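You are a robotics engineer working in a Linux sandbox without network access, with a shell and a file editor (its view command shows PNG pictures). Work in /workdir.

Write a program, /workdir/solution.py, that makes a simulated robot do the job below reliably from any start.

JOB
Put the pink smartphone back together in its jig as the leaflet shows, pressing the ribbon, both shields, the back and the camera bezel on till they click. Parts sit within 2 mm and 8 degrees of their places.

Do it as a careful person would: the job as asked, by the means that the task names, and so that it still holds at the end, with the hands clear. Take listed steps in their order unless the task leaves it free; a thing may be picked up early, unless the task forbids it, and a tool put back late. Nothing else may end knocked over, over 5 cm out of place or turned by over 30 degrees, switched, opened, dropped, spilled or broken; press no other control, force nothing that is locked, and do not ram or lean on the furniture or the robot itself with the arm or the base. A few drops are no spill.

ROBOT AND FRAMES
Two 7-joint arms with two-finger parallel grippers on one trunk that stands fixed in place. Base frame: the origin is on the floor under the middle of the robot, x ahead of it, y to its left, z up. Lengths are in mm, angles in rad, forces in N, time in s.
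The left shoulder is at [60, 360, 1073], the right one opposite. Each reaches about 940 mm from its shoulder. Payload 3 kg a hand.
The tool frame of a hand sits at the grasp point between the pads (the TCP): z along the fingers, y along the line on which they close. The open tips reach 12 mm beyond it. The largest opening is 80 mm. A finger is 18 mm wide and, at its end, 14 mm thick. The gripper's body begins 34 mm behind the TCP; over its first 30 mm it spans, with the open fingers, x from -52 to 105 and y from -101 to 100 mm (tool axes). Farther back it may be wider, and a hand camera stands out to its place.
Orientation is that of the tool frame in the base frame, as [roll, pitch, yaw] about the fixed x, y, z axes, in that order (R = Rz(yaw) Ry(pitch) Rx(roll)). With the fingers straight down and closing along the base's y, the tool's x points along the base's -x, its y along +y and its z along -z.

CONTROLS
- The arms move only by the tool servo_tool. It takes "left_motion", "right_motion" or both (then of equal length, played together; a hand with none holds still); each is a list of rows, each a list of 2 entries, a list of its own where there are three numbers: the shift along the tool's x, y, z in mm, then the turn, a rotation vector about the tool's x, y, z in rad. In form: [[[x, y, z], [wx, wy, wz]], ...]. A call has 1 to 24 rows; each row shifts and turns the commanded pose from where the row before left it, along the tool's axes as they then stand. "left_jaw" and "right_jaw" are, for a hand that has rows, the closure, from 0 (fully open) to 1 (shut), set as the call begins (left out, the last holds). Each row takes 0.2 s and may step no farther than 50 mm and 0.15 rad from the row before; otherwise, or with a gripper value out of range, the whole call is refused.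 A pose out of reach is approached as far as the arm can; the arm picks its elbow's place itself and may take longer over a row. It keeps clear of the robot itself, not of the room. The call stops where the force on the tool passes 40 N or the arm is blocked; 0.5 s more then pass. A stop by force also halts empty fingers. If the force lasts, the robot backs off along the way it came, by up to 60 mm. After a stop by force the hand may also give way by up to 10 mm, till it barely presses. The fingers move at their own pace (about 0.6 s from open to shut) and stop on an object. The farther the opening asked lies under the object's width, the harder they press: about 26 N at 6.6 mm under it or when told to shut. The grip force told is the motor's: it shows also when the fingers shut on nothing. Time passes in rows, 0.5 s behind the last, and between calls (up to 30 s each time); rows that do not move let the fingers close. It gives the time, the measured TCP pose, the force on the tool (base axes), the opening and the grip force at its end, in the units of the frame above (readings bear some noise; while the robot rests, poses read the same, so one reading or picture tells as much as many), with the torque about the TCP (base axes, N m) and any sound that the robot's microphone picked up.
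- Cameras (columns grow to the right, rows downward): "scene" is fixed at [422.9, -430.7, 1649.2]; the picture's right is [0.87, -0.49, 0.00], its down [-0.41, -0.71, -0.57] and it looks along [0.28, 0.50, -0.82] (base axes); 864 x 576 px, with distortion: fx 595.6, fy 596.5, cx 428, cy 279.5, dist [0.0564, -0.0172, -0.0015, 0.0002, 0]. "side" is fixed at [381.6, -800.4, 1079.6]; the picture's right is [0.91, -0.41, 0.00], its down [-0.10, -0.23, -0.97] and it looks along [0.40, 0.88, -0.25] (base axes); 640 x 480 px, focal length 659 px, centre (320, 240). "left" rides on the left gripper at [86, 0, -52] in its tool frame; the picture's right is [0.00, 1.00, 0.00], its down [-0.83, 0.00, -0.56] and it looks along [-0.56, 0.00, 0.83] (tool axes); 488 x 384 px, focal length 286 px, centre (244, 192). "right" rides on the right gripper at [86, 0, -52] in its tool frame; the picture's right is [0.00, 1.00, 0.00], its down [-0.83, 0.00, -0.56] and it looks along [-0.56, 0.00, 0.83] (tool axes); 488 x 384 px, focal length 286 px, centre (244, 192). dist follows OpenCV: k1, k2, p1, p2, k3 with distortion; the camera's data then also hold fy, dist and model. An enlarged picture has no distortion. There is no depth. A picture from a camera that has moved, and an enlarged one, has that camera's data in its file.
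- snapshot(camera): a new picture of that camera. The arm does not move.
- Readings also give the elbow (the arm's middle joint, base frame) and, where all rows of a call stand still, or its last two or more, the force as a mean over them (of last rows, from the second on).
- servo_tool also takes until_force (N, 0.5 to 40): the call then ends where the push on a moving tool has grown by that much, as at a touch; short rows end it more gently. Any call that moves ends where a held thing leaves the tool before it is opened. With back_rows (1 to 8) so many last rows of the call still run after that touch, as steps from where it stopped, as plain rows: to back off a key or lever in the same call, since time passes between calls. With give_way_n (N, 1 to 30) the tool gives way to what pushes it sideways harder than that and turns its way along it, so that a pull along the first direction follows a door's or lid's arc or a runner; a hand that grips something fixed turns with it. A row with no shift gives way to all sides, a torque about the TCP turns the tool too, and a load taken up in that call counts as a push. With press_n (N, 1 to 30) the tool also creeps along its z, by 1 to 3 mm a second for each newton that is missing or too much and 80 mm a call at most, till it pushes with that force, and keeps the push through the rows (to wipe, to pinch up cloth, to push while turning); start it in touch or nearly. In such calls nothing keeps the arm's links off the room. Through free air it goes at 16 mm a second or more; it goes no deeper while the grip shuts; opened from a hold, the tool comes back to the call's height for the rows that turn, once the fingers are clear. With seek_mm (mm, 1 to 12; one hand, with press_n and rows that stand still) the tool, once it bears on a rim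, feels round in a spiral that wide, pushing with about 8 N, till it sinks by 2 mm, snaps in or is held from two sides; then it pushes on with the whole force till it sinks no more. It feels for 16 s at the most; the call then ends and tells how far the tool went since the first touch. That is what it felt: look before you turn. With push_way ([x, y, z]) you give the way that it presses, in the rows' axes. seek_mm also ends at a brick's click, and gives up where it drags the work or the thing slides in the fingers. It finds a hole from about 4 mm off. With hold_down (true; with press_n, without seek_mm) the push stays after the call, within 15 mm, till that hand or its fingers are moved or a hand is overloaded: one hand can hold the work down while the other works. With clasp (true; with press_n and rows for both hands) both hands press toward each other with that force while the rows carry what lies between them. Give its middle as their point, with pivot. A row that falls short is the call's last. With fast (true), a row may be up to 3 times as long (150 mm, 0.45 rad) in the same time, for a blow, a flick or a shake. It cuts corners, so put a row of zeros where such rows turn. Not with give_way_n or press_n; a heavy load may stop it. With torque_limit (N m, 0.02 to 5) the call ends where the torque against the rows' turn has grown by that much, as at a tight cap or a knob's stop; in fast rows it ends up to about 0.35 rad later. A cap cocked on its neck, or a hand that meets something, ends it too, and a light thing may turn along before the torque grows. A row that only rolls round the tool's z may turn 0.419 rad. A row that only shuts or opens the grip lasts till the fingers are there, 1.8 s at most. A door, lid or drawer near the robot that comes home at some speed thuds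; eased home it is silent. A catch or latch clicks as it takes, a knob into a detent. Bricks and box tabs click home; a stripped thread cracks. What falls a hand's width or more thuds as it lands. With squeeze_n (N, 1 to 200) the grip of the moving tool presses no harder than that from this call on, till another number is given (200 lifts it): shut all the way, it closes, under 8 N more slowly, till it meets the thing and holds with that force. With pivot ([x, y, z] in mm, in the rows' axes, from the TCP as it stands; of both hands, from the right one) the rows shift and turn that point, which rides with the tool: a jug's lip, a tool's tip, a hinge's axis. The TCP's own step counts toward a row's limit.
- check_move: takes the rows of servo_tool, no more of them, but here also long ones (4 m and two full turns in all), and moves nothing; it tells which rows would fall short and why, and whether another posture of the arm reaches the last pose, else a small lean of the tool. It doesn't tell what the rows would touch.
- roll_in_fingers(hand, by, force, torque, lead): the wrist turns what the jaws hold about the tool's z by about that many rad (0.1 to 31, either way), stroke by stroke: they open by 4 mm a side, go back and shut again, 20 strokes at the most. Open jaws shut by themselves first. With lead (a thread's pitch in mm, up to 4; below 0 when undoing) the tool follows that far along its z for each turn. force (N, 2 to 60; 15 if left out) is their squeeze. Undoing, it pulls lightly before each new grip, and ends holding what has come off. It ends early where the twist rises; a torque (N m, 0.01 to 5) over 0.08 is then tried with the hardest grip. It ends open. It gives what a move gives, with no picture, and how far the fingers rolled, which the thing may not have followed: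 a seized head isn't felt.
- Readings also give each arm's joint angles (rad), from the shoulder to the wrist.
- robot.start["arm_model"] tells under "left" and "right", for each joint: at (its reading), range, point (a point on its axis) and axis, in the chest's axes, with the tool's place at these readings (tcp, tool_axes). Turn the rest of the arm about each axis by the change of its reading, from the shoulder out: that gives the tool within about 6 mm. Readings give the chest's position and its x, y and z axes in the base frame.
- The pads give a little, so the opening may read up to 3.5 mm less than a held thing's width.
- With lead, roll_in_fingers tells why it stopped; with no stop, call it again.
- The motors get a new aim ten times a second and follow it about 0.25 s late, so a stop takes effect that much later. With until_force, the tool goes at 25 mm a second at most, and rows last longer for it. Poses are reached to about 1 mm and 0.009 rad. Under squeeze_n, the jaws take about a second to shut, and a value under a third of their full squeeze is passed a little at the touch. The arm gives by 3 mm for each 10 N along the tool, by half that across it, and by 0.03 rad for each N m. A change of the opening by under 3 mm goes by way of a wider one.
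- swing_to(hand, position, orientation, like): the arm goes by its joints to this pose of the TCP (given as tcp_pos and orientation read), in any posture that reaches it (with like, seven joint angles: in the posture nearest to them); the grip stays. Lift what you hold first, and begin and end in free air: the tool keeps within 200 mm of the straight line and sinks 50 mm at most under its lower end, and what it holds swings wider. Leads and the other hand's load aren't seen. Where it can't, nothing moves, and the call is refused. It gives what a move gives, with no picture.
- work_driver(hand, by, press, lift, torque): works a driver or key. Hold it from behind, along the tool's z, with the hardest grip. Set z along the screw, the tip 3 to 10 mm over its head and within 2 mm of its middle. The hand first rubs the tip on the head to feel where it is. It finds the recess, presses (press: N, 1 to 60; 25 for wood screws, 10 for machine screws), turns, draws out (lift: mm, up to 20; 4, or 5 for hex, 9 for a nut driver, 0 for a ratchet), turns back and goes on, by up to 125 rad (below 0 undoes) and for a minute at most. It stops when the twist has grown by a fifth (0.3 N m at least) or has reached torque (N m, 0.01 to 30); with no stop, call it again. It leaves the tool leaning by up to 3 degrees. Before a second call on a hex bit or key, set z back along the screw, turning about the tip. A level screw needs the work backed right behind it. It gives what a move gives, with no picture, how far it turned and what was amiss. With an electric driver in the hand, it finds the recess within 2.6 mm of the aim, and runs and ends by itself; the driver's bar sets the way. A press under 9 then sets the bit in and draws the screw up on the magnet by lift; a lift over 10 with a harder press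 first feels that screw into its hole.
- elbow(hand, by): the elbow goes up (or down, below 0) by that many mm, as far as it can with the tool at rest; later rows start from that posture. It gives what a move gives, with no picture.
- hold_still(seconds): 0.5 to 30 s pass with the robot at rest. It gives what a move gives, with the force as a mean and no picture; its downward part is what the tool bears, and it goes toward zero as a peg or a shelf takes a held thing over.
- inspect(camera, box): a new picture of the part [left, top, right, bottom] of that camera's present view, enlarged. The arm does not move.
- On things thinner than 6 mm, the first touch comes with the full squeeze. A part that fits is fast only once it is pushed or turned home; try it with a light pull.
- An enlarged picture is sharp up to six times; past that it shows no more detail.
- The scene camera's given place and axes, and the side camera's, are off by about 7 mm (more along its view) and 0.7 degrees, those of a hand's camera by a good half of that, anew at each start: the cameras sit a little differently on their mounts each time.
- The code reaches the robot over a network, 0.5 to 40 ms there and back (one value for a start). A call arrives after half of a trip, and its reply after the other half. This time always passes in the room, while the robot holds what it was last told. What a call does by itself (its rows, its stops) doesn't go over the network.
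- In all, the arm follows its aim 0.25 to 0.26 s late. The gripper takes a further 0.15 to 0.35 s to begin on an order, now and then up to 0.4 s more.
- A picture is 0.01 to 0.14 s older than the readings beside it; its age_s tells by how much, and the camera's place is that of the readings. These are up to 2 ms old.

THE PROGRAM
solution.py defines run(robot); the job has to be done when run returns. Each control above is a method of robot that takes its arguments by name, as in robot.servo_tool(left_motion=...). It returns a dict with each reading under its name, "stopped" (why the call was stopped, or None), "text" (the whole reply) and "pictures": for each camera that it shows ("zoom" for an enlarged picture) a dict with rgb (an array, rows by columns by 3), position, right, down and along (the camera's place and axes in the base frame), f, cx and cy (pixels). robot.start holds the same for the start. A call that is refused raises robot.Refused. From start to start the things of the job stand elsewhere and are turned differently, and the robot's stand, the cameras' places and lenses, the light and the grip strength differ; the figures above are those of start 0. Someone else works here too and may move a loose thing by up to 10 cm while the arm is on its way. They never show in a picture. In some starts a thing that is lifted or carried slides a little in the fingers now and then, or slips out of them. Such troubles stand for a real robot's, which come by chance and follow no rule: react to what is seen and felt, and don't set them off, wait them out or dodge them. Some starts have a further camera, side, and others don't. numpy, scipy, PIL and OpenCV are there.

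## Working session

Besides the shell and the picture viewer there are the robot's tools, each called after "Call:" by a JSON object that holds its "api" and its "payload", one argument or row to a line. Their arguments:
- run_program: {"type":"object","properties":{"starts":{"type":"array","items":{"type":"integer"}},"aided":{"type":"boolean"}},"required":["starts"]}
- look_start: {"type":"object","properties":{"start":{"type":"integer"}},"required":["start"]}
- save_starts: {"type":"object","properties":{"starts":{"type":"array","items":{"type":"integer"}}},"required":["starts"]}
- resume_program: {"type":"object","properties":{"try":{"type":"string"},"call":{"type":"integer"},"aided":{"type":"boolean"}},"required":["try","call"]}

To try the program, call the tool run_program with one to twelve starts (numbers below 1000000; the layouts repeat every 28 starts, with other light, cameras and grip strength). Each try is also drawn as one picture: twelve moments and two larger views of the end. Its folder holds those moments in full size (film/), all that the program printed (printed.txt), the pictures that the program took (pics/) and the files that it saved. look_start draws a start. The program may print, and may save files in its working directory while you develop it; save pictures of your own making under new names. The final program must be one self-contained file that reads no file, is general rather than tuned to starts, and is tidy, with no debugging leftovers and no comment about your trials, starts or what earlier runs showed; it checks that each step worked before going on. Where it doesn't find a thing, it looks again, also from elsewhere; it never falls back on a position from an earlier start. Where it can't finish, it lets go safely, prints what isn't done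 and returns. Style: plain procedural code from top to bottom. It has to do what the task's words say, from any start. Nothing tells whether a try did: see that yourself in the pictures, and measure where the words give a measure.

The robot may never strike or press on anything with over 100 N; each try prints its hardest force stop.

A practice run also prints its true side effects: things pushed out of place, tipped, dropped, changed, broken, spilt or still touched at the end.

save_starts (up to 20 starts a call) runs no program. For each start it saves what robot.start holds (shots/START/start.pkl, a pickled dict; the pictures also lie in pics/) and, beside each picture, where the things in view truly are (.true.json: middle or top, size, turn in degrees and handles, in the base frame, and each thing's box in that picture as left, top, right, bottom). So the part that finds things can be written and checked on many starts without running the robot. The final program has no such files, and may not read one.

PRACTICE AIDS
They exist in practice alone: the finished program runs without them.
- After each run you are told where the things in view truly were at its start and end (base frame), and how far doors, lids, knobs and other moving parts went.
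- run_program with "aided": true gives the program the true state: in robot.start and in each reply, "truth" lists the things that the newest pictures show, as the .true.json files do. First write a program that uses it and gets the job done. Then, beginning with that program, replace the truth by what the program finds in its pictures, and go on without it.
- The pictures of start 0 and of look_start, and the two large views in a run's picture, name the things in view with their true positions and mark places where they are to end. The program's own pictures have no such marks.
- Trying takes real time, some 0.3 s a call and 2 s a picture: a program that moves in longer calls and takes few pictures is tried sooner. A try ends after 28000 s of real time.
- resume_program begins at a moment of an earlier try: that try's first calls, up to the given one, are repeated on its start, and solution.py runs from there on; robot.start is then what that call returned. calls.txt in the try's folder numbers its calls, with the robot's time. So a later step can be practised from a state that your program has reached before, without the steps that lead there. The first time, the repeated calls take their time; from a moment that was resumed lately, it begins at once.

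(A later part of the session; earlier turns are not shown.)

```bash
cd /workdir && wc -l f/*.py && cat build.sh && cat f/1data.py f/2move.py
```

```text
   64 f/1data.py
  154 f/2move.py
  241 f/3see.py
  522 f/4job.py
  100 f/9dev.py
    5 f/r14.py
    5 f/r16.py
   20 f/x1.py
   21 f/x2.py
   27 f/x3.py
   22 f/x4.py
   20 f/xa.py
   22 f/xb.py
 1223 total
#!/bin/bash
cd /workdir; cat f/1data.py f/2move.py f/3see.py f/4job.py > final.py
if [ "$1" = final ]; then cp final.py solution.py; else cat final.py f/9dev.py $1 > solution.py; fi
python3 -m py_compile solution.py && wc -l final.py
import cv2
import numpy as np
from numpy.linalg import inv, norm
from scipy.optimize import least_squares
from scipy.spatial.transform import Rotation

# ---------------------------------------------------------------- the kit
# A thing's frame has its origin in the middle of its underside (the chassis: of its deck), x towards
# the phone's top and z up.
# Each part, in the leaflet's order: length, width, height, its place in the chassis' frame, the
# height of the fingertips over its underside, and in how many turns it looks the same.
PARTS = {'logic board': (30, 40, 2.3, (37.5, -8, -2), -.4, 1),
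         'gold camera': (10, 10, 5.2, (42, 21, -2), 1.3, 4),
         'silver camera': (12, 12, 5.2, (57, 21, -2), 1.3, 4),
         'earpiece': (7, 14, 3.2, (60.5, -1, -2), .6, 2),
         'black camera': (8, 8, 3.9, (60, -20, -2), .6, 4),
         'socket board': (16, 26, 2.3, (-56, 2, -2), -.4, 1),
         'loudspeaker': (17, 14, 3.7, (-55.5, -20.5, -2), .8, 2),
         'coin motor': (10, 10, 3.4, (-56, 23, -2), .6, 360),
         'battery': (62, 56, 3.6, (-12, 0, -2), .6, 1),
         'ribbon': (85, 10, .6, (-12.5, 0, 2.3), -1, 2),
         'lower shield': (20, 60, 3, (-56, 0, 0), .2, 1),
         'upper shield': (45, 44, 3, (43.4, -8, 0), .2, 1),
         'back': (138, 66, 5, (0, 0, 0), .5, 1),
         'bezel': (31, 17, 2.7, (49.9, 21.1, 3.8), .3, 2)}
CLICKING = ('ribbon', 'lower shield', 'upper shield', 'back', 'bezel')
TABLE, POSTS, DECK = 740, 13, 19  # the table's height; over it the boards' posts and the chassis' deck

# Outlines from above: x, y, length, width (0: a circle), z of the foot, z of the top, contrast,
# corner radius, colour. Contrast is 1 where the inside is darker, -1 where it is lighter, -2 where
# it is less pink, 0 where it may be either, and None where the edge isn't used for measuring.
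BLACK, DARK, STEEL, WHITE, GLASS = (18, 18, 22), (50, 50, 55), (160, 160, 162), (215, 215, 215), (22, 26, 45)
GOLD, COPPER, RED, PINK, TEAL = (190, 145, 45), (190, 112, 58), (175, 50, 45), (190, 45, 100), (50, 145, 145)
OUTLINES = {
    'chassis': [(0, 0, 138, 66, 0, 0, None, 9, PINK), (0, 0, 135.05, 63.05, 0, .8, -2, 9, (135, 138, 145))] + [
        (*place[:2], length + .6, (width + .6) * (turns < 360), 0, 0, 1, 1.2, (60, 62, 68))
        for length, width, _, place, _, turns in PARTS.values() if place[2] < 0] + [
        (37.5, -7.9, 16, 23.6, -2, -2, -1, 1.5, COPPER), (-11.95, 14.56, 47.6, 9.1, -2, -2, -1, 1.5, WHITE),
        (-11.95, -14.72, 47.6, 9.1, -2, -2, -1, 1.5, WHITE)],
    'logic board': [(0, 0, 30, 40, .3, 1.1, 0, 1.5, (40, 78, 145)), (-11.05, 8, 4.5, 9.5, 2.15, 2.15, -1, .6, WHITE),
                    (-11.05, 8, 1.5, 7.45, 2.3, 2.3, 1, .4, DARK), (5, -8, 15.7, 19.7, 2.15, 2.25, 0, 1, STEEL),
                    (7, 11, 11, 11, 1.55, 1.8, 0, 1, DARK), (-9.6, -10, 6.8, 11.7, 1.95, 1.95, 0, 1, COPPER)],
    'socket board': [(0, 0, 15.9, 25.9, .1, 1.05, 0, 1.2, (50, 135, 80)), (4.5, -2, 4.45, 9.45, 2.15, 2.15, -1, .6, WHITE),
                     (4.5, -2, 1.5, 7.45, 2.3, 2.3, 1, .4, DARK), (-3, 8, 2.7, 3.7, 1.95, 1.95, 0, .7, GOLD),
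                     (-4.5, -2, 7, 8.5, 2.3, 2.3, None, 1, STEEL)],
    'loudspeaker': [(0, 0, 16.8, 13.8, .45, 2.95, 1, 1.5, DARK), (0, 0, 12.95, 9.7, 3.7, 3.7, -1, 1, COPPER)],
    'silver camera': [(0, 0, 11.8, 11.8, .8, 3.7, 0, 1.2, STEEL), (0, 0, 9.47, 0, 4.4, 5.2, 1, 0, DARK),
                      (0, 0, 6.55, 0, 5.15, 5.15, 0, 0, GLASS)],
    'gold camera': [(0, 0, 9.8, 9.8, .8, 3.7, 0, 1.2, GOLD), (0, 0, 7.48, 0, 4.4, 5.2, 1, 0, DARK),
                    (0, 0, 5.16, 0, 5.15, 5.15, 0, 0, GLASS)],
    'black camera': [(0, 0, 7.8, 7.8, .2, 2.5, 1, 1.2, DARK), (0, 0, 3.83, 0, 3.87, 3.87, 0, 0, GLASS)],
    'earpiece': [(0, 0, 6.8, 13.8, .4, 2.5, 0, 1.2, RED), (0, 0, 4.15, 10.5, 3.2, 3.2, 0, .8, (150, 140, 135))],
    'coin motor': [(0, 0, 9.8, 0, .2, 3.1, 0, 0, STEEL), (0, 0, 7.17, 0, 3.35, 3.35, 0, 0, (65, 105, 185))],
    'bezel': [(0, 0, 30, 16, 2.66, 2.66, 1, 4.6, BLACK), (7.3, 0, 9.1, 0, 2.72, 2.72, -1, 0, DARK),
              (-7.3, 0, 9.1, 0, 2.72, 2.72, -1, 0, DARK)],
    'battery': [(0, 0, 62, 56, 3.3, 3.4, 0, 2, (180, 180, 182)), (27.8, 0, 6.4, 56, 3.6, 3.6, None, 0, GOLD),
                (-21.2, -11.55, 8.75, 23.05, 3.62, 3.62, -1, 1, STEEL)],
    'ribbon': [(0, 0, 85, 10, .6, .6, 0, 9, COPPER), (39, 0, 6.9, 9.9, -.4, -.4, 0, 1, STEEL),
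               (-39, 0, 6.9, 9.9, -.4, -.4, 0, 1, STEEL)],
    'upper shield': [(0, 0, 44.9, 44, 2.85, 2.95, 0, 6.5, STEEL), (-7, 0, 22, 34, 3, 3, 1, 1, DARK),
                     (17.05, 7, 3, 12, 3, 3, 0, .6, RED)],
    'lower shield': [(0, 0, 20, 60, 2.7, 3, 0, 6, (40, 42, 46)), (0, -20.5, 12, 10, 3.3, 3.3, -1, 1, STEEL),
                     (-6, 7.7, 3.05, 32, 3.25, 3.25, -1, 1.4, GOLD), (0, 22.2, 10, 3, 3.25, 3.25, None, 0, GOLD)],
    'back': [(0, 0, 138, 66, 4.2, 5, 0, 11, PINK), (49.9, 21.1, 28.2, 14.2, 4.8, 4.8, 0, 3.5, (70, 95, 95))]}
# The hand camera's frame in the tool frame, as built.
MOUNT = np.array([[0, -.8271, -.562, 86.3], [1, 0, 0, 0], [0, -.562, .8271, -51.9], [0, 0, 0, 1]])
STILL = [[0, 0, 0], [0, 0, 0]]
SIDE = {'left': 1, 'right': -1}

# How far a fit may go from its guess: mm along x, y, z and rad about them.
LYING = (5, 5, .08, .001, .001, .2)
LOOSE = (5, 5, 3, .2, .2, .2)
STEADY = (.3, .3, .08, .001, .001, .003)

now = {}  # what is known of the robot and the job; run() fills it


# ---------------------------------------------------------------- frames
def frame(shift=(0, 0, 0), turn=(0, 0, 0)):
    T = np.eye(4)
    T[:3, :3], T[:3, 3] = Rotation.from_rotvec(turn).as_matrix(), shift
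    return T


def level(x, y, z, yaw=0.0):
    return frame((x, y, z), (0, 0, yaw))


def apart(A, B):
    """Shift and rotation vector that lead from frame A to frame B, in A's axes."""
    D = inv(A) @ B
    return np.r_[D[:3, 3], Rotation.from_matrix(D[:3, :3]).as_rotvec()]


def carry(T, points):
    return np.asarray(points, float) @ T[:3, :3].T + T[:3, 3]


def yaw_of(T):
    return np.arctan2(T[1, 0], T[0, 0])


def raised(T, height):
    return frame((0, 0, height)) @ T


def leaning(lean):
    """Tool frame with the fingers down, leaning along +x, and the camera on that side."""
    return frame(turn=(0, -lean, 0)) @ np.diag([1., -1, -1, 1])


def fingertips(lean):
    """The tool frame when the fingers' lowest edge is at the origin."""
    return leaning(lean) @ frame((9, 0, -12))


# ---------------------------------------------------------------- moving
def tool(hand):
    T, reading = np.eye(4), now['reading']
    T[:3, :3] = Rotation.from_euler('xyz', reading[hand + '_orientation']).as_matrix()
    T[:3, 3] = reading[hand + '_tcp_pos']
    return T


def rows_between(A, B, step, turn=.12):
    d = apart(A, B)
    count = max(1, int(np.ceil(max(norm(d[:3]) / step, norm(d[3:]) / turn))))
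    return [[Rotation.from_rotvec(-d[3:] * i / count).apply(d[:3] / count).tolist(), (d[3:] / count).tolist()]
            for i in range(count)]


def note(reply):
    """Keep a reply's readings, and count the catches that it heard take (a snap) and give (a pop)."""
    now['reading'] = reply
    for sound in ('snap', 'pop'):
        now[sound + 's'] += str(reply.get('heard')).count(sound)
    return reply['stopped']


def play(robot, hand, rows, opening=None, **options):
    """Play the rows. Gives the reason if they were stopped."""
    if opening is not None:
        options[hand + '_jaw'] = float(np.clip(1 - opening / 80, 0, 1))
    for i in range(0, len(rows), 24):
        stopped = note(robot.servo_tool(**{hand + '_motion': rows[i:i + 24]}, **options))
        if stopped:
            return stopped


def move(robot, hand, *poses, step=35, **options):
    rows, at = [], tool(hand)
    for pose in poses:
        rows, at = rows + rows_between(at, pose, step), pose
    return play(robot, hand, rows + [STILL], **options)


def lift(robot, hand, height=25, **options):
    return move(robot, hand, raised(tool(hand), height), step=6, **options)


def overhead(T):
    """The tool frame, raised if need be to where the fingers clear all that is on the table."""
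    return raised(T, max(0, TABLE + DECK + 33 - T[2, 3]))


def travel(robot, hand, pose, **options):
    """Go to the pose over the top of things. Gives the reason if the hand didn't get there."""
    for attempt in range(2):
        unwind(robot, hand, anyway=attempt > 0)
        stopped = move(robot, hand, overhead(tool(hand)), overhead(pose), pose, **options)
        if stopped or max(abs(apart(tool(hand), pose)) / (8, 8, 8, .1, .1, .1)) < 1:
            return stopped
    return 'out of reach'


def reachable(robot, hand, *poses):
    unwind(robot, hand)
    rows = [rows_between(A, B, 1e4, 10)[0] for A, B in zip((tool(hand), *poses), poses)]
    return 'every row is in reach' in robot.check_move(**{hand + '_motion': rows})['text']


def settle(robot, hand, goal, held, reach, within):
    """Bring the frame held, fixed in the hand, to the goal, so that points out to reach (x, y) are within so many mm."""
    for attempt in range(25):
        e = apart(tool(hand) @ held, goal)
        miss = max(abs(e[:2]) + abs(e[5]) * np.array(reach[::-1]))
        if miss < within + .008 * attempt and abs(e[2]) < .6 and max(abs(e[3:])) < .012:
            return None
        e[:3] *= np.where(abs(e[:3]) > 1.2, .9, .6)
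        e[3:] *= abs(e[3:]) > .0052
        pose = tool(hand) @ held @ frame(e[:3], e[3:]) @ inv(held)
        # The joints stick on small steps; a hop frees them.
        hop = [raised(pose, 1.5)] if attempt % 2 and within < .5 else []
        stopped = move(robot, hand, *hop, pose, step=2)
        if stopped:
            return stopped


def downward(hand):
    return (-tool(hand)[2, :3]).tolist()


def park(robot, hand):
    """Put the hand high at its own side, wrist turned so that its camera is on the far side."""
    pose = level(480, 340 * SIDE[hand], 1000) @ leaning(.3)
    if tool(hand)[2, 3] < 880:
        move(robot, hand, overhead(tool(hand)), level(*tool(hand)[:2, 3] - (40, 0), 900) @ leaning(.3))
    note(robot.swing_to(hand=hand, position=pose[:3, 3].tolist(), like=[0, -.3, 0, 2.6, 0, .5, -3.14],
                        orientation=Rotation.from_matrix(pose[:3, :3]).as_euler('xyz').tolist()))


def unwind(robot, hand, anyway=False):
    """Return to the usual posture if the wrist has turned over or wound itself up."""
    angles = now['reading'][hand + '_joint angles']
    if anyway or abs(angles[4]) > 2.5 or angles[6] > 1.5:
        park(robot, hand)
```

```bash
cd /workdir && cat f/3see.py
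```

```text
# ---------------------------------------------------------------- pictures
def look_from(robot, hand, point, yaw, lean, distance, ahead=0.0, **options):
    """Put the hand where its camera has the point ahead rad from its axis, away from the fingers."""
    eye = level(0, 0, 0, yaw) @ leaning(lean) @ now['camera'][hand]
    eye[:3, 3] = np.asarray(point) - distance * eye[:3, :3] @ (0, -np.sin(ahead), np.cos(ahead))
    travel(robot, hand, eye @ inv(now['camera'][hand]), **options)


def look_close(robot, hand, point, lean, size, opening):
    """Look at a thing of this size. Near the shoulder the tool leans less, lest the wrist turn over."""
    most = min(lean, max(.2, (np.hypot(point[0] - 60, point[1] - 360 * SIDE[hand]) - 320) / 1000))
    look_from(robot, hand, point, 0, most, 125 + .6 * size, min(lean - most, .25), opening=opening)


def shoot(robot, hand, point, span):
    """A view: an enlarged picture of the hand's camera, about span mm high round the point."""
    d = carry(inv(tool(hand) @ now['camera'][hand]), point)
    half = np.clip(143 * span / d[2], 32, 192) * np.array([488 / 384, 1])
    middle = np.clip([244, 192] + 286 * d[:2] / d[2], half, [488, 384] - half)
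    box = [int(round(v)) for v in (*(middle - half), *(middle + half))]
    picture = robot.inspect(camera=hand, box=box)['pictures']['zoom']
    # The camera's given place is a second reading of the hand. Average the two, less their steady
    # difference, of which one part is fixed in the room and one lies along the camera's view.
    axes = Rotation.from_matrix(np.array([picture[k] for k in ('right', 'down', 'along')]).T)
    pose, second = tool(hand), frame(picture['position'], axes.as_rotvec()) @ inv(MOUNT)
    gap = np.r_[second[:3, 3] - pose[:3, 3], Rotation.from_matrix(second[:3, :3] @ pose[:3, :3].T).as_rotvec()]
    now['gaps'][hand].append(np.c_[np.eye(6), np.r_[picture['along'], 0, 0, 0], gap])
    terms, gaps = np.hsplit(np.vstack(now['gaps'][hand][-30:]), [7])
    d = (gaps - terms @ np.linalg.lstsq(terms, gaps, rcond=None)[0])[-6:, 0] / 2
    pose[:3, :3], pose[:3, 3] = Rotation.from_rotvec(d[3:]).as_matrix() @ pose[:3, :3], pose[:3, 3] + d[:3]
    pad = now['reading'][hand + '_grip_width'] / 2 - .6
    fingers = [(pose @ frame(turn=(0, 0, side)), low, high) for side in (0, np.pi) for low, high in
               (((-9.6, pad, -9), (9.6, pad + 16, 12.3)), ((-13, pad, -60), (13, pad + 26, -8)))]
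    return {'image': cv2.GaussianBlur(picture['rgb'].astype('f4'), (0, 0), .9), 'tool': pose, 'screens': fingers,
            'eye': pose @ now['camera'][hand], 'f': picture['f'], 'c': np.array([picture['cx'], picture['cy']]) - .5}


def project(view, points):
    d = (points - view['eye'][:3, 3]) @ view['eye'][:3, :3]
    return view['c'] + view['f'] * d[..., :2] / np.maximum(d[..., 2:], 1)


def on_plane(view, pixels, z):
    pixels = np.asarray(pixels, float)
    rays = np.concatenate([(pixels - view['c']) / view['f'], np.ones_like(pixels[..., :1])], -1) @ view['eye'][:3, :3].T
    return view['eye'][:3, 3] + rays * (z - view['eye'][2, 3]) / np.minimum(rays[..., 2:], -.3)


def behind(view, boxes):
    """The view with more screens: boxes (frame, low corner, high corner) that hide what is behind them."""
    return dict(view, screens=view['screens'] + list(boxes))


def screened(view, points):
    hidden = np.zeros(len(points), bool)
    for T, low, high in view['screens']:
        eye = carry(inv(T), view['eye'][:3, 3])
        a, b = ((np.array(corner) - eye) / (carry(inv(T), points) - eye + 1e-9) for corner in (low, high))
        enter, leave = np.minimum(a, b).max(1), np.maximum(a, b).min(1)
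        hidden |= (enter < leave) & (enter < 1) & (leave > 0)
    return hidden


# ---------------------------------------------------------------- finding things by their colours
def tones(image):
    r, g, b = np.log(image + 30).transpose(2, 0, 1)
    return np.dstack([(r + g + b) / 3, 1.5 * (r - g), (r + g) / 2 - b]).astype('f4')


def painted(outlines, scale, ground):
    """The thing as seen from above, at scale pixels a mm, on the ground's colour."""
    length, width = outlines[0][2:4]
    counts = [round((side + 6) * scale) for side in (length, width or length)]
    x, y = np.meshgrid(*[(np.arange(4 * n) - 2 * n + .5) / 4 / scale for n in counts])
    image = np.full((*x.shape, 3), ground, 'f4')
    for u, v, length, width, _, _, _, corner, colour in outlines:
        corner = min(corner / 2, length / 4, width / 4) if width else length / 2
        dx, dy = abs(x - u) - length / 2 + corner, abs(y - v) - (width or length) / 2 + corner
        image[np.hypot(np.maximum(dx, 0), np.maximum(dy, 0)) <= corner + 1e-6] = colour
    return cv2.GaussianBlur(tones(cv2.resize(image, counts, interpolation=cv2.INTER_AREA)), (0, 0), .7)


def likeness(image, pattern):
    """The pattern's correlation with the image at each offset; faint likenesses count for less."""
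    pattern = pattern - pattern.mean((0, 1))
    power, (rows, columns) = (pattern ** 2).sum(), pattern.shape[:2]
    product = sum(cv2.matchTemplate(a, b, cv2.TM_CCORR) for a, b in zip(cv2.split(image), cv2.split(pattern)))
    mean, square = (cv2.blur(a, (columns, rows), anchor=(0, 0))[:len(product), :product.shape[1]] for a in (image, image ** 2))
    spread = np.maximum((square - mean ** 2) @ np.ones(3, 'f4'), 1e-4) * rows * columns
    return product / np.sqrt(spread * power) * np.clip(product / power / .4, 0, 1)


def spot(view, outlines, z, turns, fine=1.0, mat=None):
    """The best few (score, level pose) for a thing with its origin at height z, best first."""
    size, top = max(outlines[0][2:4]), outlines[0][5]
    scale = fine * 4.5 / size ** .45
    rows, columns = view['image'].shape[:2]
    ground = np.median(view['image'][::4, ::4], (0, 1))
    glinting = [(*outline[:-1], WHITE if outline[-1] == GLASS else outline[-1]) for outline in outlines]
    patterns = [painted(looks, scale, mat or ground) for looks in [outlines] + [glinting] * (glinting != outlines)]
    image = cv2.GaussianBlur(view['image'], (0, 0), .5 * view['f'] / (view['eye'][2, 3] - z) / scale)
    grid = np.dstack(np.meshgrid(np.arange(2, columns, 4), np.arange(2, rows, 4)))
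    hidden = screened(view, on_plane(view, grid, z + top).reshape(-1, 3)).reshape(grid.shape[:2])
    image[cv2.resize(hidden.astype('u1'), (columns, rows), interpolation=cv2.INTER_NEAREST) > 0] = ground
    image, plain = tones(image), tones(ground[None, None])[0, 0].tolist()
    corners = on_plane(view, [(0, 0), (columns, 0), (0, rows), (columns, rows)], z + top)
    found, count, sides = [], int(np.ceil(np.pi * size * scale / 2 / turns)), np.array(patterns[0].shape[1::-1])
    for yaw in np.arange(count) * 2 * np.pi / turns / count:
        T = level(0, 0, z + top, yaw)
        reach = carry(inv(T), corners)[:, :2]
        T = T @ frame((*reach.min(0), 0))
        square = np.array([(0, 0), (1, 0), (0, 1), (1, 1)]) * np.maximum((np.ptp(reach, axis=0) * scale).astype(int), sides)
        pixels = project(view, carry(T, np.c_[square / scale, np.zeros(4)]))
        warp = cv2.getPerspectiveTransform(pixels.astype('f4'), square.astype('f4'))
        upright = cv2.warpPerspective(image, warp, square[3].tolist(), borderValue=plain)
        scores = np.max([likeness(upright, pattern) for pattern in patterns], 0)
        for _ in range(3):
            _, score, _, where = cv2.minMaxLoc(scores)
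            found.append((score, T @ frame((*(where + (sides - 1) / 2) / scale, -top))))
            cv2.circle(scores, where, int(size * scale / 2) + 2, 0, -1)
    return distinct(found, size / 2)


def distinct(found, distance):
    kept = []
    for score, T in sorted(found, key=lambda pair: -pair[0]):
        if score > .3 and all(norm(T[:2, 3] - other[:2, 3]) > distance for _, other in kept):
            kept.append((score, T))
    return kept[:5]


# ---------------------------------------------------------------- measuring things by their edges
def contour(view, outlines, T):
    """Points along the outlines as the view sees them: own coordinates, pixels, normals, contrast."""
    found = []
    for x, y, length, width, foot, top, contrast, corner, _ in outlines:
        if contrast is None:
            continue
        if width == 0:
            for a in np.arange(36) * np.pi / 18:
                found.append((x + length / 2 * np.cos(a), y + length / 2 * np.sin(a), foot, top, np.cos(a), np.sin(a), contrast))
            continue
        for nx, ny, side in ((1, 0, width), (-1, 0, width), (0, 1, length), (0, -1, length)):
            run = side - 2 * corner
            for t in np.linspace(-run / 2, run / 2, int(2.5 * np.sqrt(run)) + 1) if run > 0 else ():
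                found.append((x + nx * length / 2 + t * ny, y + ny * width / 2 + t * nx, foot, top, nx, ny, contrast))
    found = np.array(found)
    facing = ((carry(inv(T), view['eye'][:3, 3])[:2] - found[:, :2]) * found[:, 4:6]).sum(1) > 0
    points = np.c_[found[:, :2], np.where(facing, found[:, 2], found[:, 3])]
    pixels = project(view, carry(T, points))
    along = project(view, carry(T, points + .1 * np.c_[-found[:, 5], found[:, 4], 0 * facing])) - pixels
    normals = along[:, ::-1] * [-1, 1] / (norm(along, axis=1, keepdims=True) + 1e-9)
    seen = ((pixels > 6) & (pixels < np.array(view['image'].shape[1::-1]) - 7)).all(1) & ~screened(view, carry(T, points))
    return points[seen], pixels[seen], normals[seen], found[seen, 6]


def steps(change, contrast):
    """How much a change of colour, from inside to outside, is of the kind that the contrast names."""
    lighter, greener = change.sum(-1) / np.sqrt(3), (change[..., 1] - change[..., 0]) / np.sqrt(2)
    return np.where(contrast == 0, norm(change, axis=-1), np.sign(contrast) * np.where(abs(contrast) == 1, lighter, greener))


def edges(view, pixels, normals, contrast, reach):
    """The strongest edge across each contour point: its offset in pixels and its strength."""
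    s = np.arange(-reach - 1.5, reach + 1.6, .5)
    line, across = pixels[:, None] + s[:, None] * normals[:, None], (normals[:, ::-1] * [1, -1])[:, None]
    profile = sum(cv2.remap(view['image'], (line + k * across).astype('f4'), None, cv2.INTER_LINEAR,
                            borderMode=cv2.BORDER_REPLICATE) for k in range(-2, 3)) / 5
    g = steps(profile[:, 4:] - profile[:, :-4], contrast[:, None]) / 2
    a, b, c = g[:, :-2], g[:, 1:-1], g[:, 2:]
    peaks = np.where((b >= a) & (b >= c), b, 0)
    i, k = np.arange(len(g)), np.argmax(peaks * (1 - .5 * (s[3:-3] / reach) ** 2), 1)
    fine = .25 * (a - c)[i, k] / np.minimum((a - 2 * b + c)[i, k], -1e-6)
    return s[3:-3][k] + np.clip(fine, -.5, .5), peaks[i, k]


def search(view, outlines, T, shift, turn):
    """The pose within shift mm and turn rad of T, at its height, at which the outlines best lie on edges."""
    scale = view['f'] / norm(view['eye'][:3, 3] - T[:3, 3])
    gy, gx = np.gradient(cv2.GaussianBlur(view['image'], (0, 0), 1.3)[::2, ::2], axis=(0, 1))
    reach, maps = int(shift * scale / 2) + 1, {}
    for k in range(16):
        c, s = np.cos(k * np.pi / 8), np.sin(k * np.pi / 8)
        sideways = norm(gy * c - gx * s, axis=2)
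        for contrast in {abs(outline[6] or 0) for outline in outlines}:
            strength = np.maximum(steps(gx * c + gy * s, np.array(contrast)) - sideways, 0)
            maps[contrast, k] = np.pad(strength / (strength + 12), reach + 1).astype('f4')
    count = int(np.ceil(turn * min(np.hypot(*outlines[0][2:4]) / 2 * scale, 250) / 3))
    best = (0, T)
    for angle in np.linspace(-turn, turn, 2 * count + 1):
        turned = T @ level(0, 0, 0, angle)
        _, pixels, normals, contrast = contour(view, outlines, turned)
        normals = normals * np.where(contrast < 0, -1, 1)[:, None]
        ways = np.round(np.arctan2(normals[:, 1], normals[:, 0]) * 8 / np.pi).astype(int) % 16
        total = np.zeros((2 * reach + 1, 2 * reach + 1), 'f4')
        for (u, v), k, c in zip(np.round(pixels / 2).astype(int) + 1, ways, contrast):
            total += maps[abs(c), k][v:v + 2 * reach + 1, u:u + 2 * reach + 1]
        _, score, _, where = cv2.minMaxLoc(total / max(len(pixels), 12))
        if score > best[0]:
            ends = on_plane(view, [pixels.mean(0), pixels.mean(0) + 2 * (np.array(where) - reach)], T[2, 3])
            best = (score, frame(ends[1] - ends[0]) @ turned)
    return best[1]


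def refine(views, outlines, T, spread, reaches=(6, 4, 2.5, 2)):
    """Fit the pose to the edges in the views, kept near T by spread. Also gives the share of edges that fit."""
    spread, d, share = np.array(spread, float), np.zeros(6), 0.0
    for reach in reaches:
        found = []
        for view in views:
            points, pixels, normals, contrast = contour(view, outlines, T @ frame(d[:3], d[3:]))
            if len(points) >= 12:
                slopes = [((project(view, carry(T @ frame(e[:3], e[3:]), points)) - pixels) * normals).sum(1) * 1e4
                          for e in d + np.eye(6) / 1e4]
                found.append(np.array([*edges(view, pixels, normals, contrast, reach), *slopes]))
        if not found:
            return T, 0.0
        found = np.hstack(found)
        offset, strength, J, change = found[0], found[1], found[2:].T, np.zeros(6)
        for _ in range(6):
            w = np.clip((strength - 1.5) / 6, 0, 1) / (1 + ((offset - J @ change) / (reach / 4)) ** 2) / 1.5 ** 2
            change = np.linalg.solve(J.T @ (J * w[:, None]) + np.diag(spread ** -2), J.T @ (w * offset) - d / spread ** 2)
        d, share = d + change, np.mean((abs(offset - J @ change) < 1.2) & (strength > 3))
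    return T @ frame(d[:3], d[3:]), share


def crossing(views, poses):
    """The first pose, moved to where the views' lines of sight to their poses meet."""
    rays = [T[:3, 3] - view['eye'][:3, 3] for view, T in zip(views, poses)]
    across = [np.eye(3) - np.outer(ray, ray) / (ray @ ray) for ray in rays]
    shift = np.linalg.solve(sum(across) + 1e-3 * np.eye(3), sum(A @ (T - poses[0])[:3, 3] for A, T in zip(across, poses)))
    return frame(shift) @ poses[0]


def measure(views, outlines, guess, shift, turn):
    """A thing's whole pose from two views, and the share of its edges that fit."""
    poses = [search(view, outlines, guess, shift, turn) for view in views]
    fits = [refine(views, outlines, T, LOOSE, (8, 6, 4, 2.5, 2)) for T in (guess, poses[0], crossing(views, poses))]
    return max(fits, key=lambda fit: fit[1])
```

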